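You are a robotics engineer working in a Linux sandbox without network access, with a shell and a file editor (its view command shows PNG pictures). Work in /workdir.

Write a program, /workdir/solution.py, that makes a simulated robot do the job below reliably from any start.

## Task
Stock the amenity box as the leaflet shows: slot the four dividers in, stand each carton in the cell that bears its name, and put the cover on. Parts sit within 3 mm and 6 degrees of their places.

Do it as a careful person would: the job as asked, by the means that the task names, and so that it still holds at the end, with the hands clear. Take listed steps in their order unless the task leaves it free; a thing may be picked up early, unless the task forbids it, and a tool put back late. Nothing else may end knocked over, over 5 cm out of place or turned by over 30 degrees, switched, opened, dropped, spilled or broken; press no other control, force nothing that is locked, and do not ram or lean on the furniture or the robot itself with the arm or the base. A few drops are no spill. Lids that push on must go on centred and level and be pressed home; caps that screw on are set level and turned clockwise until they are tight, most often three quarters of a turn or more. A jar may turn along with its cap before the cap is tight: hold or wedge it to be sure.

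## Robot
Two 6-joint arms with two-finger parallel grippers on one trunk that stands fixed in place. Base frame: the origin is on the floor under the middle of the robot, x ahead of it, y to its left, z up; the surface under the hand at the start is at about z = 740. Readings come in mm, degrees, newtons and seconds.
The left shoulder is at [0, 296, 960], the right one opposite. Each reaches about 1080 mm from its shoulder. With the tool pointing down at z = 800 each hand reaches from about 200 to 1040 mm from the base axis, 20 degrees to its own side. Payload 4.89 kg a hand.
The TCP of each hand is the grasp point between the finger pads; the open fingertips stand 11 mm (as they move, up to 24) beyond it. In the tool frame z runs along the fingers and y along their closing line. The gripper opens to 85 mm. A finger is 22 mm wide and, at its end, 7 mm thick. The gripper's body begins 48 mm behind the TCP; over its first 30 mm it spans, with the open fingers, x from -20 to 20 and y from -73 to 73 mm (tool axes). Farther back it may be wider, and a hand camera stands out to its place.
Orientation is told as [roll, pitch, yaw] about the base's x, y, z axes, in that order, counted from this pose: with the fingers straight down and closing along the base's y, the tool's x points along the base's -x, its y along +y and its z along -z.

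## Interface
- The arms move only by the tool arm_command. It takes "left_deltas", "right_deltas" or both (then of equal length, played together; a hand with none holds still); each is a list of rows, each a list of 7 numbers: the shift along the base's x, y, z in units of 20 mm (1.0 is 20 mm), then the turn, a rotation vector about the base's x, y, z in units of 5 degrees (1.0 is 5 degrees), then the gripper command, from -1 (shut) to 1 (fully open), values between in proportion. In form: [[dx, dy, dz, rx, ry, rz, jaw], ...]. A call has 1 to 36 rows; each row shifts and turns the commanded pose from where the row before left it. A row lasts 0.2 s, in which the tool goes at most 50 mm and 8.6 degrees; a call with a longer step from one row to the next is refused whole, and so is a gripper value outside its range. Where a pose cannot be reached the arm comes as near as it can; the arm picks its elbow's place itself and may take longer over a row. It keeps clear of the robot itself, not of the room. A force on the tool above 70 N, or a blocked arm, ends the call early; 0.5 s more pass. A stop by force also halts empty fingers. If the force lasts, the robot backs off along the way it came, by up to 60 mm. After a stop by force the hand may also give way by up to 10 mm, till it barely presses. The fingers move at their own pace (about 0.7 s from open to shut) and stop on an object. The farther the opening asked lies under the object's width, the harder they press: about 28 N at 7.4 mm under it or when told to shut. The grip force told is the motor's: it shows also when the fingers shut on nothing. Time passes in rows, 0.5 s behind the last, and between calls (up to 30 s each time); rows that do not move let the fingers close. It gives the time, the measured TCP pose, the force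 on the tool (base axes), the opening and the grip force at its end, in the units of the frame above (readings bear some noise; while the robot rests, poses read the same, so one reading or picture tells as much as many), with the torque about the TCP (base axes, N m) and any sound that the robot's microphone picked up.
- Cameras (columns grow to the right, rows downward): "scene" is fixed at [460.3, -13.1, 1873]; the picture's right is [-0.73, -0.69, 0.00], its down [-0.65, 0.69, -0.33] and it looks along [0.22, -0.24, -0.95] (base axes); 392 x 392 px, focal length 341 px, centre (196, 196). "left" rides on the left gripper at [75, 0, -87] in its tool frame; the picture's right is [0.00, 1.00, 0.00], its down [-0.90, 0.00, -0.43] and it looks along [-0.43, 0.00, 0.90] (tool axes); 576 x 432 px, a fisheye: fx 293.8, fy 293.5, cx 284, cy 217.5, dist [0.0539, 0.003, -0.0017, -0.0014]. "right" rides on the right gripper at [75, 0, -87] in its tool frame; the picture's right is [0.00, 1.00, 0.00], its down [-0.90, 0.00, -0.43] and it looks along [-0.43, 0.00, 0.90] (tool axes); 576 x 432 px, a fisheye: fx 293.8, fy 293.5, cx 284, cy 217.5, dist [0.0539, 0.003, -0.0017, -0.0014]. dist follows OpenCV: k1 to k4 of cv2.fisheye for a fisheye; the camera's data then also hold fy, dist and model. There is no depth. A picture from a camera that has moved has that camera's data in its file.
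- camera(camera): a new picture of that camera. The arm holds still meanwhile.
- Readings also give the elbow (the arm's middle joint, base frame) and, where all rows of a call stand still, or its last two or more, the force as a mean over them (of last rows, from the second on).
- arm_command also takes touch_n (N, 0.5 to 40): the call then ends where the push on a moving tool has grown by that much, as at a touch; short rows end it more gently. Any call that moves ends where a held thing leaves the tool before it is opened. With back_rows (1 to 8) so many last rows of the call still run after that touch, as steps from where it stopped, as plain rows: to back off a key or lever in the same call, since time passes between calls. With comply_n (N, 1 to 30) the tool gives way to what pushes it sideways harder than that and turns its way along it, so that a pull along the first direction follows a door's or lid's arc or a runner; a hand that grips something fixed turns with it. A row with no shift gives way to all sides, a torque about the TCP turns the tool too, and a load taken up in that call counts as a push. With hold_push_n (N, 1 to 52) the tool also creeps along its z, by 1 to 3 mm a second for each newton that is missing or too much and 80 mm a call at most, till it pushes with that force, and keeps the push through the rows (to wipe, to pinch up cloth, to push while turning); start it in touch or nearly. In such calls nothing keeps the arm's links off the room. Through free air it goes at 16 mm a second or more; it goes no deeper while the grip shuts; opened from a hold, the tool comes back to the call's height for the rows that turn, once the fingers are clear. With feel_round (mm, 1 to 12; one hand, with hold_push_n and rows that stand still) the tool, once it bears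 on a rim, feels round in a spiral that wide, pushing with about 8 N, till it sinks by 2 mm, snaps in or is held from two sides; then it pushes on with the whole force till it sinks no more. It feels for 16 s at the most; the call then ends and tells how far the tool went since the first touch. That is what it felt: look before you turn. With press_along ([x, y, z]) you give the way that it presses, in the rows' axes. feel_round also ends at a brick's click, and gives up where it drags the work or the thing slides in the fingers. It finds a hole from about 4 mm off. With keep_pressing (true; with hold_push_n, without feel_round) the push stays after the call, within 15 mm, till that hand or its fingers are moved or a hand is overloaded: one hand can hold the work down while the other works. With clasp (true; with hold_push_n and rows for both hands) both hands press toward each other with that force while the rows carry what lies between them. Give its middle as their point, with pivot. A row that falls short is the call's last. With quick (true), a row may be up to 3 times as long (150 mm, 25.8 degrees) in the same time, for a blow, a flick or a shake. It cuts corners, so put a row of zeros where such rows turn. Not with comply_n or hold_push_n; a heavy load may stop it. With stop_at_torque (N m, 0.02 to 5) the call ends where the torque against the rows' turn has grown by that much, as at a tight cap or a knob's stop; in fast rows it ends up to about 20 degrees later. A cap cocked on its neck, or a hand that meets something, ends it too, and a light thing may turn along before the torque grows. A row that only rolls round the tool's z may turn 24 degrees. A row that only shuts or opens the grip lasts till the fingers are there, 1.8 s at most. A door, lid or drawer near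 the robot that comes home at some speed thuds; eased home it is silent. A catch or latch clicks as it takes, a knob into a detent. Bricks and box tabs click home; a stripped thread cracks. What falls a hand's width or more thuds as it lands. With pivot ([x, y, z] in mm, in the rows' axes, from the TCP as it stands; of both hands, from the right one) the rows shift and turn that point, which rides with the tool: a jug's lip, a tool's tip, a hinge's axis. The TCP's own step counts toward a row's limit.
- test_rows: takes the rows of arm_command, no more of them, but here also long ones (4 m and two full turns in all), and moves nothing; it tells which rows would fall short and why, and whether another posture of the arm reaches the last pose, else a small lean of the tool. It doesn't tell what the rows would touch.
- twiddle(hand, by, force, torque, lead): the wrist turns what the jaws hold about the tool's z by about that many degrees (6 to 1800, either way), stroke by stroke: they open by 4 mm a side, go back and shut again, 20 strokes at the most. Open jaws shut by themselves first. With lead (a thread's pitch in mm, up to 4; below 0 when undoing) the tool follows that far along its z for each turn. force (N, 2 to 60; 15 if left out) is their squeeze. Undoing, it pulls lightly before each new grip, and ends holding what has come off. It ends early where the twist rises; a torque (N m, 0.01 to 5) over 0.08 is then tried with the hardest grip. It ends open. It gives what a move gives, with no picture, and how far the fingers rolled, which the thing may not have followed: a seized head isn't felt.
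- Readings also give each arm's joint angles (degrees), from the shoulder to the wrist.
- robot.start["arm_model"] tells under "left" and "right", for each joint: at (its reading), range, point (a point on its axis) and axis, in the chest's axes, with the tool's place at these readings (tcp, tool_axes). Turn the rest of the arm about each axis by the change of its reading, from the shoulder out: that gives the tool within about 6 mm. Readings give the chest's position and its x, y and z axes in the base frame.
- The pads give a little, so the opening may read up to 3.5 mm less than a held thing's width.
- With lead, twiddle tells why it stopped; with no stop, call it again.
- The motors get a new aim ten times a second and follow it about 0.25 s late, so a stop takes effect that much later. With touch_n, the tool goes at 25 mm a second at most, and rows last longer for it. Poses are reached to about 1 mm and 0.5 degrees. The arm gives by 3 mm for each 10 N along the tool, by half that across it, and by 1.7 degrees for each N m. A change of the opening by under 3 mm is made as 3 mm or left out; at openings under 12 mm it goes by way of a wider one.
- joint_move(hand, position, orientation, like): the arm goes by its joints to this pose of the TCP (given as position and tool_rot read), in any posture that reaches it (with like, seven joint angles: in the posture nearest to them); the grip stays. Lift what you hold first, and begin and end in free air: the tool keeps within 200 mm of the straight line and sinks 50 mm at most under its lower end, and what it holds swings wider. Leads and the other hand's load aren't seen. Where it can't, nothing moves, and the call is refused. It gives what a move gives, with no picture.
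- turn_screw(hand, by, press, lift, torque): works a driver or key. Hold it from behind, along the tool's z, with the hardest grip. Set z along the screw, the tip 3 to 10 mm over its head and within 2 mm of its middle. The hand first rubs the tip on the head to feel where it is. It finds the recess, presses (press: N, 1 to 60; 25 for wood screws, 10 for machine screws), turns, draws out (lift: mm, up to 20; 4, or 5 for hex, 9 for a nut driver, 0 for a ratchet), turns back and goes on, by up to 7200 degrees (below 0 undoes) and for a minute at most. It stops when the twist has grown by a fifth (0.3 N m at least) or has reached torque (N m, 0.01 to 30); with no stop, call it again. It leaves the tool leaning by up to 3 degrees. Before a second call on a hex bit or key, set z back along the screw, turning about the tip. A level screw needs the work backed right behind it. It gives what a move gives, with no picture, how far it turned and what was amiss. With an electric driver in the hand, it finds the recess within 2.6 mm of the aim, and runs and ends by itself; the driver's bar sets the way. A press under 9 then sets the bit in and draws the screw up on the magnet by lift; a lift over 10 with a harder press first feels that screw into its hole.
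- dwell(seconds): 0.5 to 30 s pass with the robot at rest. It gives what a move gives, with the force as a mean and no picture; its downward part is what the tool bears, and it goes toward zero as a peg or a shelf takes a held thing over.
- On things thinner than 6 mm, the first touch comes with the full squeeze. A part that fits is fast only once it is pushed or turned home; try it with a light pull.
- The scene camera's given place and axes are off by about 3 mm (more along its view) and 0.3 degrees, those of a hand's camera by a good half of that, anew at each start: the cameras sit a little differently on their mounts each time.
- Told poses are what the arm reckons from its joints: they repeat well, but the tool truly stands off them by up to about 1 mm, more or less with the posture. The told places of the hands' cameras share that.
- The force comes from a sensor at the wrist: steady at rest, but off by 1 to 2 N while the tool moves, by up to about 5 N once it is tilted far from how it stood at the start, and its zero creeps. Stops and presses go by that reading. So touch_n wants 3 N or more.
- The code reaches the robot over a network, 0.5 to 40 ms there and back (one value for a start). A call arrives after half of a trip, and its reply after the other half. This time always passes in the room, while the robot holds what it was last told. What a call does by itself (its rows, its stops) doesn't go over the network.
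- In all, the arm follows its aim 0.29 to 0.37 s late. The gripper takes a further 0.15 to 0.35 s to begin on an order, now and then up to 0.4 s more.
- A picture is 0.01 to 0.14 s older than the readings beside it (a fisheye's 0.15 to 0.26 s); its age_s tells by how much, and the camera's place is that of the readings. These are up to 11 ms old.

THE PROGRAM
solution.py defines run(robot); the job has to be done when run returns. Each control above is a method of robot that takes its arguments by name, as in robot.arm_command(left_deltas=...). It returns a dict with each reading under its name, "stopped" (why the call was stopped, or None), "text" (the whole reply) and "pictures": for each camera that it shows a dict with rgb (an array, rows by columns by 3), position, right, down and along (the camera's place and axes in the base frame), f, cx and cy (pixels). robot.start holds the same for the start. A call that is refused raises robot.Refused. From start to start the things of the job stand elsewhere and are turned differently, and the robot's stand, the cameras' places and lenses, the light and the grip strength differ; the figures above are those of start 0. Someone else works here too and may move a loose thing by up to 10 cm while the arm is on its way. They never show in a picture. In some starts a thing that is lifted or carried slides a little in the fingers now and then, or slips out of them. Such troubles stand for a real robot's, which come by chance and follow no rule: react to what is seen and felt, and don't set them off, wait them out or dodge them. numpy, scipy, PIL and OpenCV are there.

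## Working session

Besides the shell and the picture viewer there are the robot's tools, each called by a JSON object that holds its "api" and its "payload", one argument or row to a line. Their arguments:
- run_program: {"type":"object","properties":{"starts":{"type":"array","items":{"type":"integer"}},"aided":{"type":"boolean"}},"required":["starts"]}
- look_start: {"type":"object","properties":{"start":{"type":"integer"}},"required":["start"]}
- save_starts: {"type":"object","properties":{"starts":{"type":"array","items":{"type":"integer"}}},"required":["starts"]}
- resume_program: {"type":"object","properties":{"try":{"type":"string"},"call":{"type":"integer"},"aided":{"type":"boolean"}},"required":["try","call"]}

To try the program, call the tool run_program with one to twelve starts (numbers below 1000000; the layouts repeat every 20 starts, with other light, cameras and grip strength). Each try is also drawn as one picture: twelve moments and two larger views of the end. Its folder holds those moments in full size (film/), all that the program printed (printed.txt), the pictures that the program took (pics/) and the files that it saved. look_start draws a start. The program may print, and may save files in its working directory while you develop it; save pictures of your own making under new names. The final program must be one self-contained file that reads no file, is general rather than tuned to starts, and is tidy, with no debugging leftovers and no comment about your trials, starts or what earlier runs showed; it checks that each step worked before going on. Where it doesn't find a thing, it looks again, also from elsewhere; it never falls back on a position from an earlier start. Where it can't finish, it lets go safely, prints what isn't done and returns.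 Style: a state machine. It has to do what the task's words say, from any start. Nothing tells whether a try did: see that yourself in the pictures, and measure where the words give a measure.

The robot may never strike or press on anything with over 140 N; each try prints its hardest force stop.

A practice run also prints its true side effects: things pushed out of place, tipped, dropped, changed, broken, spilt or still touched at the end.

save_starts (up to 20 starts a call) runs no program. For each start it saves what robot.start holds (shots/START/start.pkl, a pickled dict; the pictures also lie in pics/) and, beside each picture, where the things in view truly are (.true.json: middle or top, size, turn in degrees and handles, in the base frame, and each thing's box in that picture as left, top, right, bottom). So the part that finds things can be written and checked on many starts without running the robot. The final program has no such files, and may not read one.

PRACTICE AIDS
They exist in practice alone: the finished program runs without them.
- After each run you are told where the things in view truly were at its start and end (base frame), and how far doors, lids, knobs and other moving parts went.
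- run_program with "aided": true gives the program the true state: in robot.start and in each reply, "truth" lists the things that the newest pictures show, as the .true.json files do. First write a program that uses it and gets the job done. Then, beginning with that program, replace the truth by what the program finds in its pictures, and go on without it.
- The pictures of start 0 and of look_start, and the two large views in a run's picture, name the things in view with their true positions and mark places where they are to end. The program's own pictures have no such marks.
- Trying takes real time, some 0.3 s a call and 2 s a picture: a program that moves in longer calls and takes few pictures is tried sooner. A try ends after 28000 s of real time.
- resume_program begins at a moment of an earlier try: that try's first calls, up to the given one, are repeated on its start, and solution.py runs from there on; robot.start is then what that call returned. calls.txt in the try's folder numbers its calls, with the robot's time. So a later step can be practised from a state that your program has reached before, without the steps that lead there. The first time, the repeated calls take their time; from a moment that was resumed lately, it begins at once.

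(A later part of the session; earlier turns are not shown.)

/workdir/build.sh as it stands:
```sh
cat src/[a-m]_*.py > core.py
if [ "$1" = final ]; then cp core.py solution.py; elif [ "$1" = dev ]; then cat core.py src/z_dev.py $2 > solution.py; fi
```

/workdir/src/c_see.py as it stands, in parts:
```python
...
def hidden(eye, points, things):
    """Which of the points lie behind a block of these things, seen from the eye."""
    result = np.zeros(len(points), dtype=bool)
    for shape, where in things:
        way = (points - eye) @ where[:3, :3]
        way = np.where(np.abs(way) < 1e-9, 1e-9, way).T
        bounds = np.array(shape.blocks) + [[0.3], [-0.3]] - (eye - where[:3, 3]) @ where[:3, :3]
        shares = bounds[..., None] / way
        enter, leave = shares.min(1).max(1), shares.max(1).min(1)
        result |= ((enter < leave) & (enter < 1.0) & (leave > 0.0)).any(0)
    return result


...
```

```bash
cd /workdir && cat src/f_job.py
```

```text
# ---------------------------------------------------------------- the job

WORK_AREA = ((280.0, 1120.0), (-720.0, 720.0))
ON_TABLE = (3.0, 3.0, 0.7, 0.15, 0.15, 3.0)
SHIFTS = ((0, 0), (0, 9), (0, -9), (9, 0), (-9, 0))
MAX_TRIES = 8
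OUTLOOKS = (
    {"left": (pose(450, 250, 1080), pose(680, 200, 1100, pitch=-15)),
     "right": (pose(450, -350, 1080), pose(700, -350, 1090, pitch=-15))},
    {"left": (pose(560, 420, 1040), pose(560, 40, 1060)),
     "right": (pose(560, -140, 1060), pose(420, -560, 1020), pose(720, -540, 1030, pitch=-15))})


class State(enum.Enum):
    SURVEY = enum.auto()
    CHOOSE = enum.auto()
    APPROACH = enum.auto()
    SEARCH = enum.auto()
    GRASP = enum.auto()
    CARRY = enum.auto()
    INSERT = enum.auto()
    SLOT = enum.auto()
    REGRIP = enum.auto()
    RELEASE = enum.auto()
    CHECK = enum.auto()
    SET_DOWN = enum.auto()
    DROPPED = enum.auto()
    FINISH = enum.auto()
    DONE = enum.auto()


class Job:
    """The state machine: each state has a method that does its step and names the next state."""

    def __init__(self, robot):
        self.left, self.right = Arm(robot, "left"), Arm(robot, "right")
        self.leaflet = Thing("leaflet", leaflet_shape())
        self.box = Thing("box", box_shape())
        self.stand = Thing("stand", stand_shape())
        self.dividers = [
            Divider("first long divider", LONG_DIVIDER, pose(0.0, GROOVE_Y, FLOOR)),
            Divider("second long divider", LONG_DIVIDER, pose(0.0, -GROOVE_Y, FLOOR)),
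            Divider("first short divider", SHORT_DIVIDER, pose(-GROOVE_X, 0.0, FLOOR, 90.0)),
            Divider("second short divider", SHORT_DIVIDER, pose(GROOVE_X, 0.0, FLOOR, 90.0))]
        for divider, (y, _) in zip(self.dividers, STAND_SLOTS):
            divider.carrier, divider.local = self.stand, pose(0.0, y, STAND_SEAT)
        self.cartons = [Carton(*cell) for cell in CELLS]
        self.cover = Cover()
        self.parts = [*self.dividers, *self.cartons, self.cover]
        self.arm, self.part, self.grasp = self.left, None, None
        self.taken_at, self.wanted, self.misses = None, None, 0

    def run(self):
        state = State.SURVEY
        while state is not State.DONE:
            state = getattr(self, f"on_{state.name.lower()}")()

    # ------------------------------------------------------------ seeing

    def others(self, *left_out):
        things = [self.leaflet, self.box, self.stand, *self.parts]
        return solids(thing for thing in things if thing.known and thing not in left_out)

    def sketch_of(self, thing):
        if thing is self.box:
            return box_sketch([n for n, carton in enumerate(self.cartons) if carton.seated])
        if thing is self.stand:
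            return stand_sketch([n for n, part in enumerate(self.dividers) if part.carrier is thing])
        return thing.shape.sketch

    def fit(self, thing, views, guess, shifts=((0.0, 0.0),)):
        """Fit a standing thing near a guess; what it carries goes along and hides its edges."""
        before = thing.local, thing.carrier
        thing.put(guess)
        fit = fit_nearby(views, thing.shape, guess, ON_TABLE, self.others(thing), shifts)
        thing.local, thing.carrier = before
        fit.pose = levelled(fit.pose, guess[2, 3])
        return fit

    def discover(self, thing, views, area, least=0.4):
        """Search an area for a thing; spots taken by other things are left out."""
        fixed = [t for t in (self.leaflet, self.box, self.stand, self.cover)
                 if t is not thing and t.known]
        barred = [(transform(t.pose, (x, 0, 0))[:2], 20.0) for t in self.cartons
                  if t is not thing and t.known and t.shape.size[0] == thing.shape.size[0]
                  for x in np.linspace(-0.5, 0.5, 7) * t.shape.size[0]]
        yaws = np.arange(0.0, 180.0 if thing in self.parts else 360.0, 5.0)
        best = Fit(None)
        for _ in range(4):
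            score, where = seek(views, self.sketch_of(thing), area, yaws, solids(fixed), barred)
            if score < 0.4:
                break
            fit = self.fit(thing, views, where, SHIFTS)
            best = max(best, fit, key=lambda found: found.support * min(found.count, 60))
            if best.sound(0.75):
                break
            barred.append((where[:2, 3], 25.0))
        if best.sound(least):
            thing.put(best.pose)
        return best.sound(least)

    def locate(self, thing, view):
        """Find a thing where it was, or nearby if it has been moved."""
        fit = self.fit(thing, [view], thing.pose, SHIFTS)
        if fit.sound(0.6):
            thing.put(fit.pose)
            return True
        return self.discover(thing, [view], around(thing.pose, 130.0), least=0.55)

    def measure_held(self, view):
        """Fit the held part in the picture; it may have slid along the fingers."""
        part, best = self.part, (0.0, None)
        for slide in np.arange(-18.0, 18.1, 3.0):
            guess = view.hand @ inverse(self.grasp.hand) @ pose(x=slide)
            fit = fit_edges([view], part.shape, guess, part.play, reaches=(6, 4, 2, 2))
            merit = fit.count - 2.0 * fit.spread[0] - 0.1 * abs(slide)
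            if fit.support > 0.55 and fit.spread[0] < 1.0 and merit > best[0]:
                best = (merit, fit.pose)
        if best[1] is not None:
            part.local = inverse(view.hand) @ best[1]
        return best[1] is not None

    # ------------------------------------------------------------ moving

    def travel(self, arm, goal, rest=3):
        """Go to a pose clear of everything, with what the hand holds."""
        balls = gripper_balls(max(arm.width, arm.opening))
        load = [part for part in self.parts if part.carrier is arm]
        for part in load:
            balls = np.r_[balls, part_balls(part.shape, part.local)]
        route = plan_route(arm.aim, goal, balls, self.others(*load))
        return arm.move(*route, rest=rest)

    def take_turn(self, arm):
        """Clear the way for one arm."""
        other = self.right if arm is self.left else self.left
        if np.linalg.norm(difference(other.parking(), other.pose)[:3]) > 20.0:
            self.travel(other, other.parking(), rest=0)
        self.arm = arm

    def holding(self):
        return self.arm.grip > 3.0 and self.arm.width > max(2.0, self.part.squeeze + 1.0)

    def hand_at(self, seat):
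        """The hand's pose that brings the held part to a pose in the box."""
        return self.box.pose @ seat @ pose(yaw=self.grasp.turn) @ inverse(self.part.local)

    def overview(self, outlooks):
        """Pictures of the whole table, from both hands."""
        views = []
        for arm in (self.left, self.right):
            self.take_turn(arm)
            arm.opening = FULL_OPENING
            own = []
            for spot in outlooks[arm.side]:
                self.travel(arm, spot)
                own.append(arm.look())
            arm.calibrate(own)
            views += own
        return views

    def look_down_on(self, where):
        """A picture of a spot from well above it, or from as near to there as is clear."""
        arm = self.arm
        arm.opening = FULL_OPENING
        spot = pose(where[0, 3] - 10.0, where[1, 3], TABLE_Z + 220.0)
        for _ in range(20):
            gap = clearance(gripper_balls(FULL_OPENING), [spot], self.others())
            if arm.overreach(spot) < 0.0 and gap > 20.0:
                break
            spot = pose(x=-15.0) @ spot
        self.travel(arm, spot)
        return arm.look()

    # ------------------------------------------------------------ states

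    def on_survey(self):
        """Find the leaflet, the box, the stand with its dividers, the cover and the cartons."""
        views = []
        for outlooks in OUTLOOKS:
            views += self.overview(outlooks)
            score, where = seek(views, self.leaflet.shape.sketch, ((600, 1100), (-400, 400)),
                                np.arange(-40.0, 41.0, 4.0))
            if score > 0.4:
                self.leaflet.put(where)
            things = (self.box, self.stand, self.cover, *self.cartons)
            if all([thing.known or self.discover(thing, views, WORK_AREA) for thing in things]):
                break
        return State.CHOOSE

    def on_choose(self):
        self.part = next((part for part in self.parts if not part.seated), None)
        if self.part is None or self.part.tries >= MAX_TRIES:
            return State.FINISH
        self.part.tries += 1
        self.wanted = next((thing for thing in (self.box, self.part.carrier or self.part)
                            if not thing.known), None)
        return State.APPROACH if self.wanted is None else State.SEARCH

    def on_search(self):
        """Look for a missing thing from above its last place, then all over the table."""
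        thing = self.wanted
        if thing.known:
            view = self.look_down_on(thing.pose)
            if self.discover(thing, [view], around(thing.pose, 140.0), least=0.55):
                return State.CHOOSE
        views = []
        for outlooks in OUTLOOKS:
            views += self.overview(outlooks)
            if self.discover(thing, views, WORK_AREA):
                return State.CHOOSE
        return State.FINISH

    def on_approach(self):
        """Come down over the part in two stages, looking at each, as it may have been moved."""
        part = self.part
        for height in (45.0, part.bite + 8.0):
            arms = [self.left, self.right] if part.pose[1, 3] > 60.0 else [self.right, self.left]
            self.grasp = plan_grasp(arms, part, self.box.pose @ part.seat, self.others(part))
            if self.grasp is None:
                return State.FINISH
            self.take_turn(self.grasp.arm)
            self.arm.opening = part.across + 2 * part.margin
            before = part.pose
            self.travel(self.arm, raised(before @ self.grasp.hand, height))
            self.wanted = part.carrier or part
            if not self.locate(self.wanted, self.arm.look()):
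                return State.SEARCH
            if np.linalg.norm(difference(part.pose, before)[:3]) > 12.0:
                return State.CHOOSE
        return State.GRASP

    def on_grasp(self):
        arm, part = self.arm, self.part
        goal = part.pose @ self.grasp.hand
        arm.move(at_height(goal, arm.aim[2, 3]))
        if arm.feel(goal, force=6.0):
            arm.rise(30.0)
            return State.CHOOSE
        arm.set_opening(part.squeeze)
        if not self.holding():
            arm.set_opening(part.across + 2 * part.margin)
            arm.rise(30.0)
            return State.CHOOSE
        self.taken_at = (arm.aim, part.carrier, part.local)
        self.misses = 0
        lift = TABLE_Z + part.hover - part.pose[2, 3]
        part.put(part.pose, arm)
        arm.rise(lift, stride=8.0)
        return State.CARRY

    def on_carry(self):
        """Bring the part over its seat, and measure it and the box in one picture."""
        arm, part = self.arm, self.part
        spot = self.hand_at(at_height(part.show, part.hover))
        if self.holding():
            self.travel(arm, pose(*(part.lead * levelled(spot, 0.0)[:3, 0])) @ spot)
        if not self.holding():
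            return State.DROPPED
        view = arm.look()
        self.wanted = None
        if not self.measure_held(view):
            return State.SET_DOWN
        if not self.locate(self.box, view):
            self.wanted = self.box
            return State.SET_DOWN
        return State.SLOT if part in self.dividers else State.INSERT

    def on_slot(self):
        """Lead a divider in: one end first, pushed home in its groove, then the other end."""
        arm, part = self.arm, self.part
        aim = part.seat @ pose(y=(0.0, 0.0, 0.9, -0.9)[self.misses])
        goal, seat = self.hand_at(aim), self.box.pose @ aim
        length = part.shape.size[0]
        end = seat @ pose(yaw=0.0 if seat[:3, 0] @ goal[:3, 0] > 0 else 180.0) @ pose(x=-length / 2)

        def tipped(depth, tilt, shift, swing=0.0):
            return end @ pose(shift, 0.0, RIM - FLOOR - depth, swing, -tilt) @ inverse(end) @ goal

        above = tipped(RIM + 6.0 - part.hover, part.tilt, 1.5)
        arm.move(above)
        arm.trim(above, length)
        blocked = arm.feel(at_height(arm.aim, tipped(6.0, part.tilt, 1.5)[2, 3]), force=12.0)
        if not blocked:
            free = arm.torque
            arm.move(tipped(6.0, part.tilt, -0.7), stride=2.0)
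            for number, aside in enumerate((0.0, 2.5, -2.5, 5.0, -5.0)):
                shift, swing = -1.5 - 0.4 * number, np.degrees(aside / length)
                arm.move(tipped(6.0, 0.0, shift, swing), stride=2.0, rest=2)
                blocked = np.linalg.norm(arm.torque - free) > 0.3
                if not blocked:
                    arm.move(tipped(9.0, 0.0, shift + 1.0, swing), stride=2.0)
                    arm.feel(at_height(arm.aim, goal[2, 3] - 7.0), force=16.0, stride=1.5)
                    break
        if not self.holding():
            return State.DROPPED
        if arm.pose[2, 3] < goal[2, 3] + part.drop:
            return State.RELEASE
        arm.move(at_height(arm.aim, above[2, 3] + 10.0), stride=6.0)
        self.misses += 1
        return State.REGRIP if self.misses < 4 else State.SET_DOWN

    def on_regrip(self):
        """Stand a divider on a wall of the box and grip it anew, so that it lies level in the hand."""
        arm, part = self.arm, self.part
        gripped = inverse(self.grasp.hand)
        part.local = gripped @ pose(x=(inverse(gripped) @ part.local)[0, 3])
        goal = min((self.hand_at(wall) for wall in part.walls), key=arm.overreach)
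        arm.move(raised(goal, 35.0))
        arm.move(raised(goal, 1.0), stride=3.0)
        if arm.feel(raised(goal, -4.0), force=4.0) and self.holding():
            arm.set_opening(part.across + 5.0)
            arm.move(at_height(arm.aim, goal[2, 3]))
            arm.set_opening(part.squeeze)
        arm.rise(part.hover - RIM, stride=8.0)
        return State.CARRY

    def on_insert(self):
        """Lower a carton into its cell, or the cover onto the box, until it stands."""
        arm, part = self.arm, self.part
        goal = self.hand_at(part.seat)
        above = raised(goal, part.hover - FLOOR - 4.0)
        arm.move(above)
        if part is self.cover:
            arm.trim(above, part.shape.size[:2].max())
        arm.feel(at_height(arm.aim, goal[2, 3] - 6.0), force=5.0, stride=1.5)
        if not self.holding():
            return State.DROPPED
        if arm.pose[2, 3] < goal[2, 3] + part.drop:
            return State.RELEASE
        arm.move(at_height(arm.aim, above[2, 3] + 4.0), stride=6.0)
        self.misses += 1
        return State.CARRY if self.misses < 2 else State.SET_DOWN

    def on_release(self):
        arm, part = self.arm, self.part
        arm.set_opening(part.across + 7.0)
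        part.put(self.box.pose @ part.seat, self.box)
        arm.rise(40.0, stride=6.0, rest=3)
        return State.CHECK

    def on_check(self):
        part = self.part
        view = self.arm.look()
        if part in self.dividers:
            self.locate(self.box, view)
        fit_edges([view], part.shape, part.pose, ON_TABLE, self.others(part))
        part.seated = True
        self.box.shape = box_shape([(divider.shape.size, divider.seat)
                                    for divider in self.dividers if divider.seated])
        return State.CHOOSE

    def on_set_down(self):
        """Put the held part back where it was taken, and let go."""
        arm, part = self.arm, self.part
        hand, carrier, local = self.taken_at
        self.travel(arm, raised(hand, part.hover), rest=0)
        arm.feel(raised(hand, -4.0), force=5.0)
        if not self.holding():
            return State.DROPPED
        arm.set_opening(part.across + 2 * part.margin)
        part.carrier, part.local = carrier, local
        arm.rise(40.0, stride=8.0)
        return State.SEARCH if self.wanted is self.box else State.CHOOSE

    def on_dropped(self):
        part, last = self.part, self.part.pose
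        part.put(None)
        view = self.look_down_on(last)
        if part in self.dividers or not self.discover(part, [view], around(last, 120.0), least=0.7):
            part.seated = True
        return State.CHOOSE

    def on_finish(self):
        for arm in (self.arm, self.right if self.arm is self.left else self.left):
            self.travel(arm, arm.parking(), rest=0)
        missing = [part.name for part in self.parts if not part.seated]
        print("Not done: " + ", ".join(missing) if missing else "The box is stocked and covered.")
        return State.DONE


def run(robot):
    Job(robot).run()
```

```bash
cd /workdir && cat src/z_dev.py sm.sh lg.sh acc.py dbg.py t6.py only_div.py; ls runs
```

```text
# ================================================================ development logging
import pickle as _pk
_LOG = []
_print = print
_TXT = open("log.txt", "w") if __name__ != "offline" else None
def print(*a):
    _print(*a, file=_TXT, flush=True)
    if not str(a[0]).startswith(("  ", "==")): _print(*a)
_f = lambda P: " ".join("%.1f" % v for v in (*P[:3, 3], *angles_of(P)))
_NPIC = [0]
def _wrap_state(name):
    fn = getattr(Job, name)
    def w(self):
        nxt = fn(self)
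        print(f"== {name} {self.part.name if self.part else ''} -> {nxt.name}")
        if name == "on_survey":
            for t in (self.leaflet, self.box, self.stand, *self.cartons, self.cover):
                print("   ", t.name, _f(t.pose) if t.local is not None else None)
        return nxt
    setattr(Job, name, w)
for _n in [n for n in dir(Job) if n.startswith("on_")]:
    _wrap_state(_n)
_play0 = Arm._play
def _play(self, steps, **o):
    s = _play0(self, steps, **o)
    print(f"  {self.side[0]} n{len(steps)} {o or ''} -> {_f(self.pose)} F{self.force.tolist()} T{self._T} w{self.width} g{self.grip} t{self._t}", ("STOP" + ("" if "as much as was asked" in s else " " + s)) if s else "")
    return s
Arm._play = _play
_read0 = Arm._read
def _read(self, r):
    _read0(self, r); self._t = r["t"]; self._T = r[f"{self.side}_ft_torque"]
Arm._read = _read
_look0 = Arm.look
def _look(self):
    v = _look0(self); v.n = _NPIC[0]; _NPIC[0] += 1
    _LOG.append(("look", v.n, self.side, self.width, v.grey, self.mount.copy()))
    print(f"  look {v.n}")
    return v
Arm.look = _look
_fit0 = fit_edges
def fit_edges(views, shape, guess, leeway, others=(), reaches=(8, 5, 3, 2, 2)):
    r = _fit0(views, shape, guess, leeway, others, reaches)
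    _LOG.append(("fit", [v.n for v in views], tuple(shape.size), shape.colours[0], guess, leeway, [(np.array(s.blocks), p, s.colour) for s, p in others], reaches, r.pose, r.support))
    if reaches[0] != 6: print(f"  fit#{len(_LOG)-1} v{[v.n for v in views]} {shape.size[0]:.0f} {shape.colours[0]} sup {r.support:.2f} n{r.count} at {_f(r.pose)} d {np.round(step_of(inverse(guess) @ r.pose), 1).tolist()} sx {r.spread[0]:.2f}")
    return r
_mh0 = Job.measure_held
def _mh(self, view):
    ok = _mh0(self, view)
    P = view.hand @ self.part.local
    print(f"  held {ok} at {_f(P @ pose(z=self.part.shape.size[2] / 2))} d {np.round(step_of(self.grasp.hand @ self.part.local), 1).tolist()}")
    return ok
Job.measure_held = _mh
_init0 = Job.__init__
_JOB = []
def _init(self, robot):
    _init0(self, robot); _JOB.append(self)
Job.__init__ = _init
class _Spy:
    def __init__(s, r): s._r = r
    def __getattr__(s, k): return getattr(s._r, k)
    def camera(s, **k):
        o = s._r.camera(**k)
        tr = o.get("truth")
        if tr:
            if isinstance(tr, dict): tr = tr.get("things", tr)
            _LOG.append(("truth", _NPIC[0], tr))
            p = _JOB[0].part if _JOB else None
            if p is not None:
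                key = " ".join(p.name.split()[-2:])
                print("  truth", [(t["centre"], t["yaw"], t["tilt"]) for t in tr if key in t["name"] or t["name"] == "amenity box"])
        return o
_run0 = run
def run(robot):
    try:
        _run0(_Spy(robot))
    finally:
        _pk.dump(_LOG, open("log.pkl", "wb"))
# usage: sm.sh runprefix : compact per-start summary of unusual events
for d in runs/$1*; do echo "$(basename $d) t$(tail -1 $d/calls.txt | cut -d' ' -f2): $(grep '^==' $d/log.txt | grep -v -E 'choose .* -> APPROACH|approach .* -> GRASP|grasp .* -> CARRY|carry .* -> (SLOT|INSERT)|-> RELEASE|-> CHECK|check .* -> CHOOSE|survey|on_finish|choose  -> FINISH|regrip .* -> CARRY' | sed -e 's/== on_//; s/ carton//; s/ divider//; s/ -> />/; s/first /1/; s/second /2/' | uniq -c | awk '{c=$1; $1=""; printf "%s%s;", $0, (c>1?" x" c:"")}') $(grep -v -E '^(==|  )' $d/log.txt | grep -v 'is stocked' | cut -c1-40)"; done
# usage: lg.sh rundir from-pattern nlines
awk -v pat="$2" -v n="$3" '$0~pat&&!p{p=1} p&&c<n&&!/look/&&!(/^  [lr] n[123] /){c++; print}' runs/$1/log.txt | sed -e 's/ T\[[^]]*\]//; s/ t[0-9.]* *$//; s/\.0\b//g; s/, /,/g; s/{.touch_n.: \([0-9]*\)}/T\1/' | cut -c1-150
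from dbg import *
import sys
# final placement errors (box frame) from the logged truth
for d in sorted(sum([glob.glob('runs/'+a+'*') for a in sys.argv[1:]],[])):
    R=Run(d); last={}
    for n in sorted(R.truth):
        T=R.truth[n]; b=[t for t in T if t['name']=='amenity box']
        if not b: continue
        B=S.pose(*b[0]['centre'][:2],740,b[0]['yaw'])
        for t in T:
            p=S.transform(S.inverse(B),t['centre'])
            if abs(p[0])<160 and abs(p[1])<60 and t['name'].endswith('carton') and p[2]<27:
                c=(int(round(p[0]/120.7)),int(round(p[1]/37)))
                last[c]=(p[0]-c[0]*120.7,p[1]-c[1]*37,S.wrap(t['yaw']-b[0]['yaw'],180))
    if last: print(d[5:],' '.join('%.1f,%.1f,%.0f'%v for c,v in sorted(last.items())))
import numpy as np, cv2, json, core as S
from cam import load
def mkview(f,w=85.2,grey=None):
    c=load(f)
    if 'dist' in c: c['dist']=np.array(c['dist'])
    v=S.View(c,w,grey); v.rgb=c['rgb']; return v
def draw(view,shape,P,others=(),sc=2,im=None,reach=2):
    if im is None: im=cv2.resize(view.rgb[:,:,::-1],None,fx=sc,fy=sc,interpolation=cv2.INTER_CUBIC)
    pts,px,n,col=S.edges_in_view(view,shape,P,others)
    if len(pts)<1: return im
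    miss,w=S.match_edges(view,px,n,col,reach)
    for p,m,ww in zip(px,miss,w):
        c=(0,255,0) if abs(m)<1 and ww>0.2 else ((0,0,255) if ww>0.2 else (255,0,255))
        q=(p+0.5)*sc-0.5
        cv2.circle(im,(int(round(q[0]*16)),int(round(q[1]*16))),12,c,-1,cv2.LINE_AA,4)
    return im
def show(P): 
    from scipy.spatial.transform import Rotation as R
    return np.round(np.r_[P[:3,3],R.from_matrix(P[:3,:3]).as_euler('xyz',degrees=True)],2).tolist()
import pickle,glob,os
class Run:
    def __init__(s,d):
        d=sorted(glob.glob('runs/'+d+'*'))[-1] if not os.path.isdir(d) else d
        s.d=d;s.log=pickle.load(open(d+'/log.pkl','rb'))
        s.files=[f for f in sorted(glob.glob(d+'/pics/*.png'),key=lambda f:int(os.path.basename(f).split('_')[0])) if not os.path.basename(f).startswith('000')]
        s.looks={e[1]:e for e in s.log if e[0]=='look'}
        s.truth={e[1]:e[2] for e in s.log if e[0]=='truth'}
    def view(s,n):
        e=s.looks[n];c=load(s.files[n]);c['dist']=np.array(c['dist'])
        m=[x for x in s.looks.values() if x[2]==e[2]][-1][5]
        v=S.View(c,e[3],e[4],m);v.rgb=c['rgb'];v.n=n;return v
    def fit(s,k):
        _,vs,size,col,guess,lee,oth,reaches,P,sup=s.log[k]
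        size=tuple(float(x) for x in size)
        sh=(S.box_shape() if size[0]==335 else S.cover_shape() if size[0]==137 else S.stand_shape() if size[0]==90 else S.divider_shape(size) if size[1]==5 else S.carton_shape(size,col.split()[0]))
        O=[]
        for b,p,*c in oth:
            o=S.Shape((0,0,0),c[0] if c else ('x' if abs(np.ptp(b[0][:,2])-34)<.1 else 'wood'));o.blocks=list(b);O.append((o,p))
        return [s.view(n) for n in vs],sh,guess,lee,O,reaches,P
    def drawfit(s,k,sc=1.5,refit=False):
        V,sh,g,lee,O,re,P=s.fit(k)
        if refit: P=S.fit_edges(V,sh,g,lee,O,re).pose
        im=draw(V[0],sh,P,O,sc);cv2.putText(im,f'{s.d[5:]} fit{k} v{V[0].n}',(5,15),0,.5,(0,255,255),1);return im
def sheet(ims,cols,out='v/m.png'):
    ims=list(ims)
    while len(ims)%cols: ims.append(np.zeros_like(ims[0]))
    cv2.imwrite(out,np.vstack([np.hstack(ims[i:i+cols]) for i in range(0,len(ims),cols)]))
from dbg import *
from data import sets
import time,sys
AREA=[(280,1120),(-720,720)]
def calib(fs):
    ims=[]
    for f in fs:
        v=mkview(f);v.free[:]=1
        r=S.fit_edges([v],S.fingertips_shape(),v.hand,[4,4,4,.01,.01,.01],reaches=(12,8,4,2,2)); ims.append((r.support,-(S.inverse(v.hand)@r.pose)[:3,3]))
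    return max(ims,key=lambda a:a[0])[1]
def views(fs):
    m={k:calib([f for f in fs if k in f]) for k in ('left','right')}
    V=[]
    for f in fs:
        c=load(f);c['dist']=np.array(c['dist']);v=S.View(c,85.2,None,m['left' if 'left' in f else 'right']);v.rgb=c['rgb'];V.append(v)
    return V
FLAT=[8,8,.5,.1,.1,10]
if __name__=='__main__':
  for d,fs,tr in sets():
    if 'runs' not in d: continue
    t0=time.time();V=views(fs[2:]);out=[]
    def rep(name,sc,P,sh,oth,off=0,per=180):
        r=S.fit_edges(V,sh,P,FLAT,oth,reaches=(5,3,2,2));P=r.pose
        c=[t for t in tr if t['name'].startswith(name)]
        t=min(c,key=lambda t:np.hypot(*(P[:2,3]-t['centre'][:2])))
        out.append(f"{name[:4]} {sc:.2f},{r.support:.2f} {np.hypot(*(P[:2,3]-t['centre'][:2])):.0f}/{S.wrap(S.yaw_of(P)-t['yaw']-off,per):.0f}")
        return P
    ls=S.leaflet_shape();sc,L=S.seek(V,ls.sketch,[(600,1100),(-400,400)],np.arange(-40,41,4));out.append(f'L {sc:.2f} {L[0,3]:.0f},{L[1,3]:.0f},{S.yaw_of(L):.0f}')
    scr=[(ls,L)];bs=S.box_shape()
    sc,B=S.seek(V,S.box_sketch(()),AREA,np.arange(0,360,5),scr);B=rep('amenity',sc,B,bs,scr,per=360);scr.append((bs,B))
    sc,P=S.seek(V,S.stand_sketch(range(4)),AREA,np.arange(0,360,4),scr);ss=S.stand_shape()
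    dv=[(S.divider_shape(z),P@S.pose(y=y,z=5)) for y,z in S.STAND_SLOTS]
    P=rep('divider',sc,P,ss,scr+dv,90,360);scr.append((ss,P))
    cs=S.cover_shape();sc,C=S.seek(V,cs.sketch,AREA,np.arange(0,180,4),scr,[(B[:2,3],100)]);C=rep('bamboo',sc,C,cs,scr,90);scr.append((cs,C))
    bar=[]
    for name,col,c,r in S.CELLS:
        sh=S.carton_shape(S.SHORT_CARTON if c else S.LONG_CARTON,col)
        sc,P=S.seek(V,sh.sketch,AREA,np.arange(0,180,6),scr,bar);P=rep(name,sc,P,sh,scr)
        bar+=[(S.transform(P,[x,0,0])[:2],25) for x in ((0,) if c else (-80,-40,0,40,80))]
    print(d[-3:],' | '.join(out),round(time.time()-t0))
_i1 = Job.__init__
def _i2(self, robot):
    _i1(self, robot)
    self.parts_all = self.parts
def _choose(self, f=Job.on_choose):
    if all(d.seated for d in self.dividers): return State.DONE
    return f(self)
Job.on_choose = _choose
002_start0
003_start0
005_start20
006_start21
007_start100
007_start101
007_start102
007_start103
007_start104
007_start105
007_start106
007_start107
007_start108
007_start109
008_start0
009_start0
010_start0
011_start0
012_start1
012_start2
012_start3
012_start4
012_start5
012_start6
012_start7
012_start8
013_start2
013_start4
013_start5
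013_start6
014_start1
014_start10
014_start11
014_start12
014_start13
014_start14
014_start15
014_start6
014_start7
014_start9
015_start10
015_start13
015_start16
015_start17
015_start18
015_start19
015_start22
015_start23
015_start24
015_start25
015_start26
015_start6
```

```bash
cd /workdir && python - <<'E'
import re
p='src/c_see.py';s=open(p).read()
s=s.replace("bounds = np.array(shape.blocks) + [[0.3], [-0.3]] - (eye - where[:3, 3]) @ where[:3, :3]","bounds = np.reshape(shape.blocks, (-1, 2, 3)) + [[0.3], [-0.3]]\n        bounds -= (eye - where[:3, 3]) @ where[:3, :3]")
open(p,'w').write(s)
E
sh build.sh dev && timeout 500 python t6.py 2>&1 | cut -c1-330; cat data.py cam.py; ls runs/014_start1; head -5 runs/014_start1/calls.txt | cut -c1-300
```

```text
100 L 0.78 920,-55,-0 | amen 0.87,0.77 2/0 | divi 0.92,0.70 0/0 | bamb 0.67,0.77 3/0 | shoe 1.03,0.94 3/-0 | cott 1.08,1.00 4/-0 | show 0.99,0.81 2/0 | comb 1.22,0.50 2/-1 | dent 1.14,0.95 1/-1 | dent 0.99,0.76 3/-0 | hand 1.20,0.98 2/0 | ear  1.18,0.91 2/0 | sewi 1.21,0.74 3/1 6
101 L 0.92 875,70,4 | amen 0.82,0.60 3/-1 | divi 0.96,0.52 4/0 | bamb 0.81,0.81 3/-0 | shoe 1.09,0.51 4/-1 | cott 1.15,0.81 4/-0 | show 0.92,0.87 3/-0 | comb 1.21,0.52 2/0 | dent 1.21,0.97 5/0 | dent 1.07,0.57 3/0 | hand 1.29,0.92 5/-0 | ear  0.80,0.85 3/-0 | sewi 1.11,0.69 4/1 6
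102 L 0.69 916,-61,-13 | amen 0.86,0.75 1/0 | divi 0.89,0.56 6/0 | bamb 0.61,0.57 1/-0 | shoe 0.90,0.30 192/88 | cott 1.19,1.00 1/0 | show 1.02,0.99 2/-0 | comb 1.18,0.58 1/-1 | dent 1.18,0.71 1/0 | dent 0.93,0.72 1/-1 | hand 1.05,0.92 2/-1 | ear  1.16,0.85 1/-1 | sewi 1.05,0.70 2/1 6
103 L 0.87 785,-52,3 | amen 0.81,0.56 2/0 | divi 0.93,0.74 2/0 | bamb 0.78,0.63 5/-0 | shoe 1.27,0.85 4/-0 | cott 1.30,1.00 4/-0 | show 1.03,0.69 2/-0 | comb 1.27,0.61 4/1 | dent 1.29,0.93 5/0 | dent 1.05,0.60 2/0 | hand 1.08,0.77 1/0 | ear  1.11,0.77 1/-1 | sewi 1.27,0.95 4/1 6
104 L 0.84 980,62,7 | amen 0.86,0.81 5/-0 | divi 0.97,0.47 3/-0 | bamb 0.63,0.67 1/-0 | shoe 1.11,0.60 4/-0 | cott 0.91,0.76 5/-1 | show 0.98,0.61 1/-6 | comb 1.16,0.57 5/-0 | dent 0.90,0.71 5/-0 | dent 0.93,0.62 3/-0 | hand 1.04,0.38 2/-12 | ear  1.19,0.72 4/-0 | sewi 1.14,0.82 1/0 6
105 L 0.91 937,149,2 | amen 0.87,0.76 2/0 | divi 0.98,0.80 2/-1 | bamb 0.88,0.83 2/-1 | shoe 1.12,1.00 1/0 | cott 1.01,0.76 1/2 | show 0.87,0.83 2/-1 | comb 1.25,0.66 1/-0 | dent 1.15,0.89 1/-0 | dent 0.93,0.67 2/-0 | hand 0.97,0.80 2/1 | ear  1.00,0.80 2/-1 | sewi 1.28,0.82 1/-1 6
106 L 0.86 944,119,-2 | amen 0.83,0.66 6/1 | divi 0.93,0.57 4/-0 | bamb 0.75,0.74 3/-0 | shoe 1.23,0.83 3/0 | cott 1.15,0.95 4/0 | show 1.19,0.59 2/-0 | comb 1.19,0.42 2/0 | dent 1.02,0.56 2/0 | dent 0.80,0.52 4/0 | hand 0.94,0.50 1/-4 | ear  1.02,0.63 3/-5 | sewi 0.89,0.59 1/0 6
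107 L 0.90 790,183,5 | amen 0.87,0.70 2/0 | divi 1.00,0.51 7/0 | bamb 0.85,0.72 2/0 | shoe 1.07,0.71 311/2 | cott 1.01,0.83 2/-0 | show 1.14,0.92 1/-0 | comb 1.24,0.70 2/0 | dent 1.07,0.66 2/-0 | dent 0.98,0.81 3/0 | hand 1.25,0.85 2/0 | ear  1.26,0.85 3/1 | sewi 1.30,1.00 1/1 5
108 L 0.76 873,-23,-7 | amen 0.85,0.59 5/0 | divi 0.90,0.64 1/0 | bamb 0.74,0.48 3/-0 | shoe 1.26,1.00 1/0 | cott 1.14,0.61 2/-0 | show 1.27,0.71 1/0 | comb 1.23,0.49 4/-0 | dent 1.19,0.55 5/-1 | dent 1.09,0.77 1/-1 | hand 1.30,0.99 1/0 | ear  1.16,0.62 2/-1 | sewi 1.24,0.98 2/0 6
109 L 0.92 747,-121,-0 | amen 0.88,0.72 1/-0 | divi 0.97,0.60 2/-1 | bamb 0.79,1.00 2/0 | shoe 1.17,1.00 2/1 | cott 1.30,0.94 0/0 | show 1.30,1.00 2/1 | comb 1.26,0.60 4/0 | dent 1.17,0.65 3/-0 | dent 1.02,0.96 3/0 | hand 1.30,1.00 2/-1 | ear  0.95,0.74 2/-0 | sewi 1.26,0.81 2/-2 5
import glob,json,os,pickle,numpy as np
from cam import *
def sets():
    for d in sorted(glob.glob('runs/*/truth.json')):
        d=os.path.dirname(d)
        tr={}
        for t in json.load(open(d+'/truth.json')): tr[(t['name'],round(t['centre'][0]/8),round(t['centre'][1]/8))]=t
        yield d,[f for f in sorted(glob.glob(d+'/pics/*.png')) if 'scene' not in f],list(tr.values())
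    for d in sorted(glob.glob('shots/*'),key=lambda s:int(s[6:])):
        tr={}
        for f in glob.glob(d+'/pics/*.true.json'):
            for t in json.load(open(f))['things']: tr[(t['name'],tuple(t['centre']))]=t
        yield d,[d+'/pics/000_left.png',d+'/pics/000_right.png'],list(tr.values())
import numpy as np, cv2, json
def load(path):
    d=json.load(open(path[:-4]+'.json')); d['rgb']=cv2.imread(path)[:,:,::-1].copy(); return d
def project(c,P):
    P=np.asarray(P,float); d=P-np.array(c['position'])
    x=d@np.array(c['right']);y=d@np.array(c['down']);z=d@np.array(c['along'])
    if 'dist' in c:
        r=np.hypot(x,y)+1e-9; th=np.arctan2(r,z); k=c['dist']; t2=th*th
        td=th*(1+t2*(k[0]+t2*(k[1]+t2*(k[2]+t2*k[3]))))
        return np.stack([c['cx']+c['f']*td*x/r,c['cy']+c['fy']*td*y/r],-1)
    return np.stack([c['cx']+c['f']*x/z,c['cy']+c['f']*y/z],-1)
def rect(c,cx,cy,yaw,z,xr,yr,res):
    u=np.arange(xr[0],xr[1],res);v=np.arange(yr[1],yr[0],-res)
    U,V=np.meshgrid(u,v);a=np.radians(yaw)
    P=np.stack([cx+U*np.cos(a)-V*np.sin(a),cy+U*np.sin(a)+V*np.cos(a),np.full_like(U,z)],-1)
    px=project(c,P).astype(np.float32)
    return cv2.remap(c['rgb'],px[...,0],px[...,1],cv2.INTER_CUBIC)
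def grid(im,xr,yr,res,step=10):
    im=im.copy()
    for x in range(int(np.ceil(xr[0]/step))*step,int(xr[1]),step):
        X=int(round((x-xr[0])/res)); im[:8,X]=(0,255,255); im[-8:,X]=(0,255,255); cv2.putText(im,str(x),(X-10,20),0,0.35,(0,255,255),1)
        for y in range(int(np.ceil(yr[0]/step))*step,int(yr[1]),step):
            Y=int(round((yr[1]-y)/res)); im[max(Y-1,0):Y+1,max(X-1,0):X+1]=(0,255,255)
    for y in range(int(np.ceil(yr[0]/step))*step,int(yr[1]),step):
        Y=int(round((yr[1]-y)/res)); cv2.putText(im,str(y),(2,Y+4),0,0.35,(0,255,255),1)
    return im
calls.txt
film
film.png
log.pkl
log.txt
pics
printed.txt
solution.py
1 3.1 s arm_command
2 5.8 s arm_command
3 5.8 s camera
4 8.8 s arm_command
5 8.8 s camera
```

{"api": "run_program", "payload": {
  "starts": [6],
  "aided": true
}}

```text
start 6: the program ran to its end; ended at 496 s after 252 calls; force stops 0; side effects: none; picture: runs/016_start6/film.png
truly, at the start (base frame, mm): amenity box middle [759.0, 74.0, 755.0], turned 102.0 degrees; long divider middle [753.0, 466.0, 756.0], turned -9.0 degrees; short divider middle [740.0, 383.0, 756.0], turned -9.0 degrees; long divider middle [747.0, 424.0, 756.0], turned -9.0 degrees; short divider middle [733.0, 342.0, 756.0], turned -9.0 degrees; shower cap carton middle [662.0, -397.0, 757.0], turned 125.0 degrees; cotton buds carton middle [522.0, -452.0, 757.0], turned -111.0 degrees; shoe sponge carton middle [512.0, -304.0, 757.0], turned 21.0 degrees; dental kit carton middle [968.0, -210.0, 757.0], turned -104.0 degrees; dental kit carton middle [748.0, -190.0, 757.0], turned 47.0 degrees; comb carton middle [754.0, -387.0, 757.0], turned -69.0 degrees; sewing kit carton middle [595.0, -138.0, 757.0], turned -164.0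 degrees; ear plugs carton middle [600.0, -325.0, 757.0], turned -78.0 degrees; hand cream carton middle [604.0, -204.0, 757.0], turned 39.0 degrees; bamboo cover middle [543.0, 89.0, 771.0], turned -89.0 degrees; divider stand middle [743.0, 404.0, 746.0], turned -99.0 degrees
truly, at the end (base frame, mm): amenity box middle [758.0, 78.0, 755.0], turned 102.0 degrees; bamboo cover middle [757.0, 78.0, 778.0], turned -77.0 degrees; divider stand middle [743.0, 404.0, 746.0], turned -99.0 degrees
The box is stocked and covered.
```

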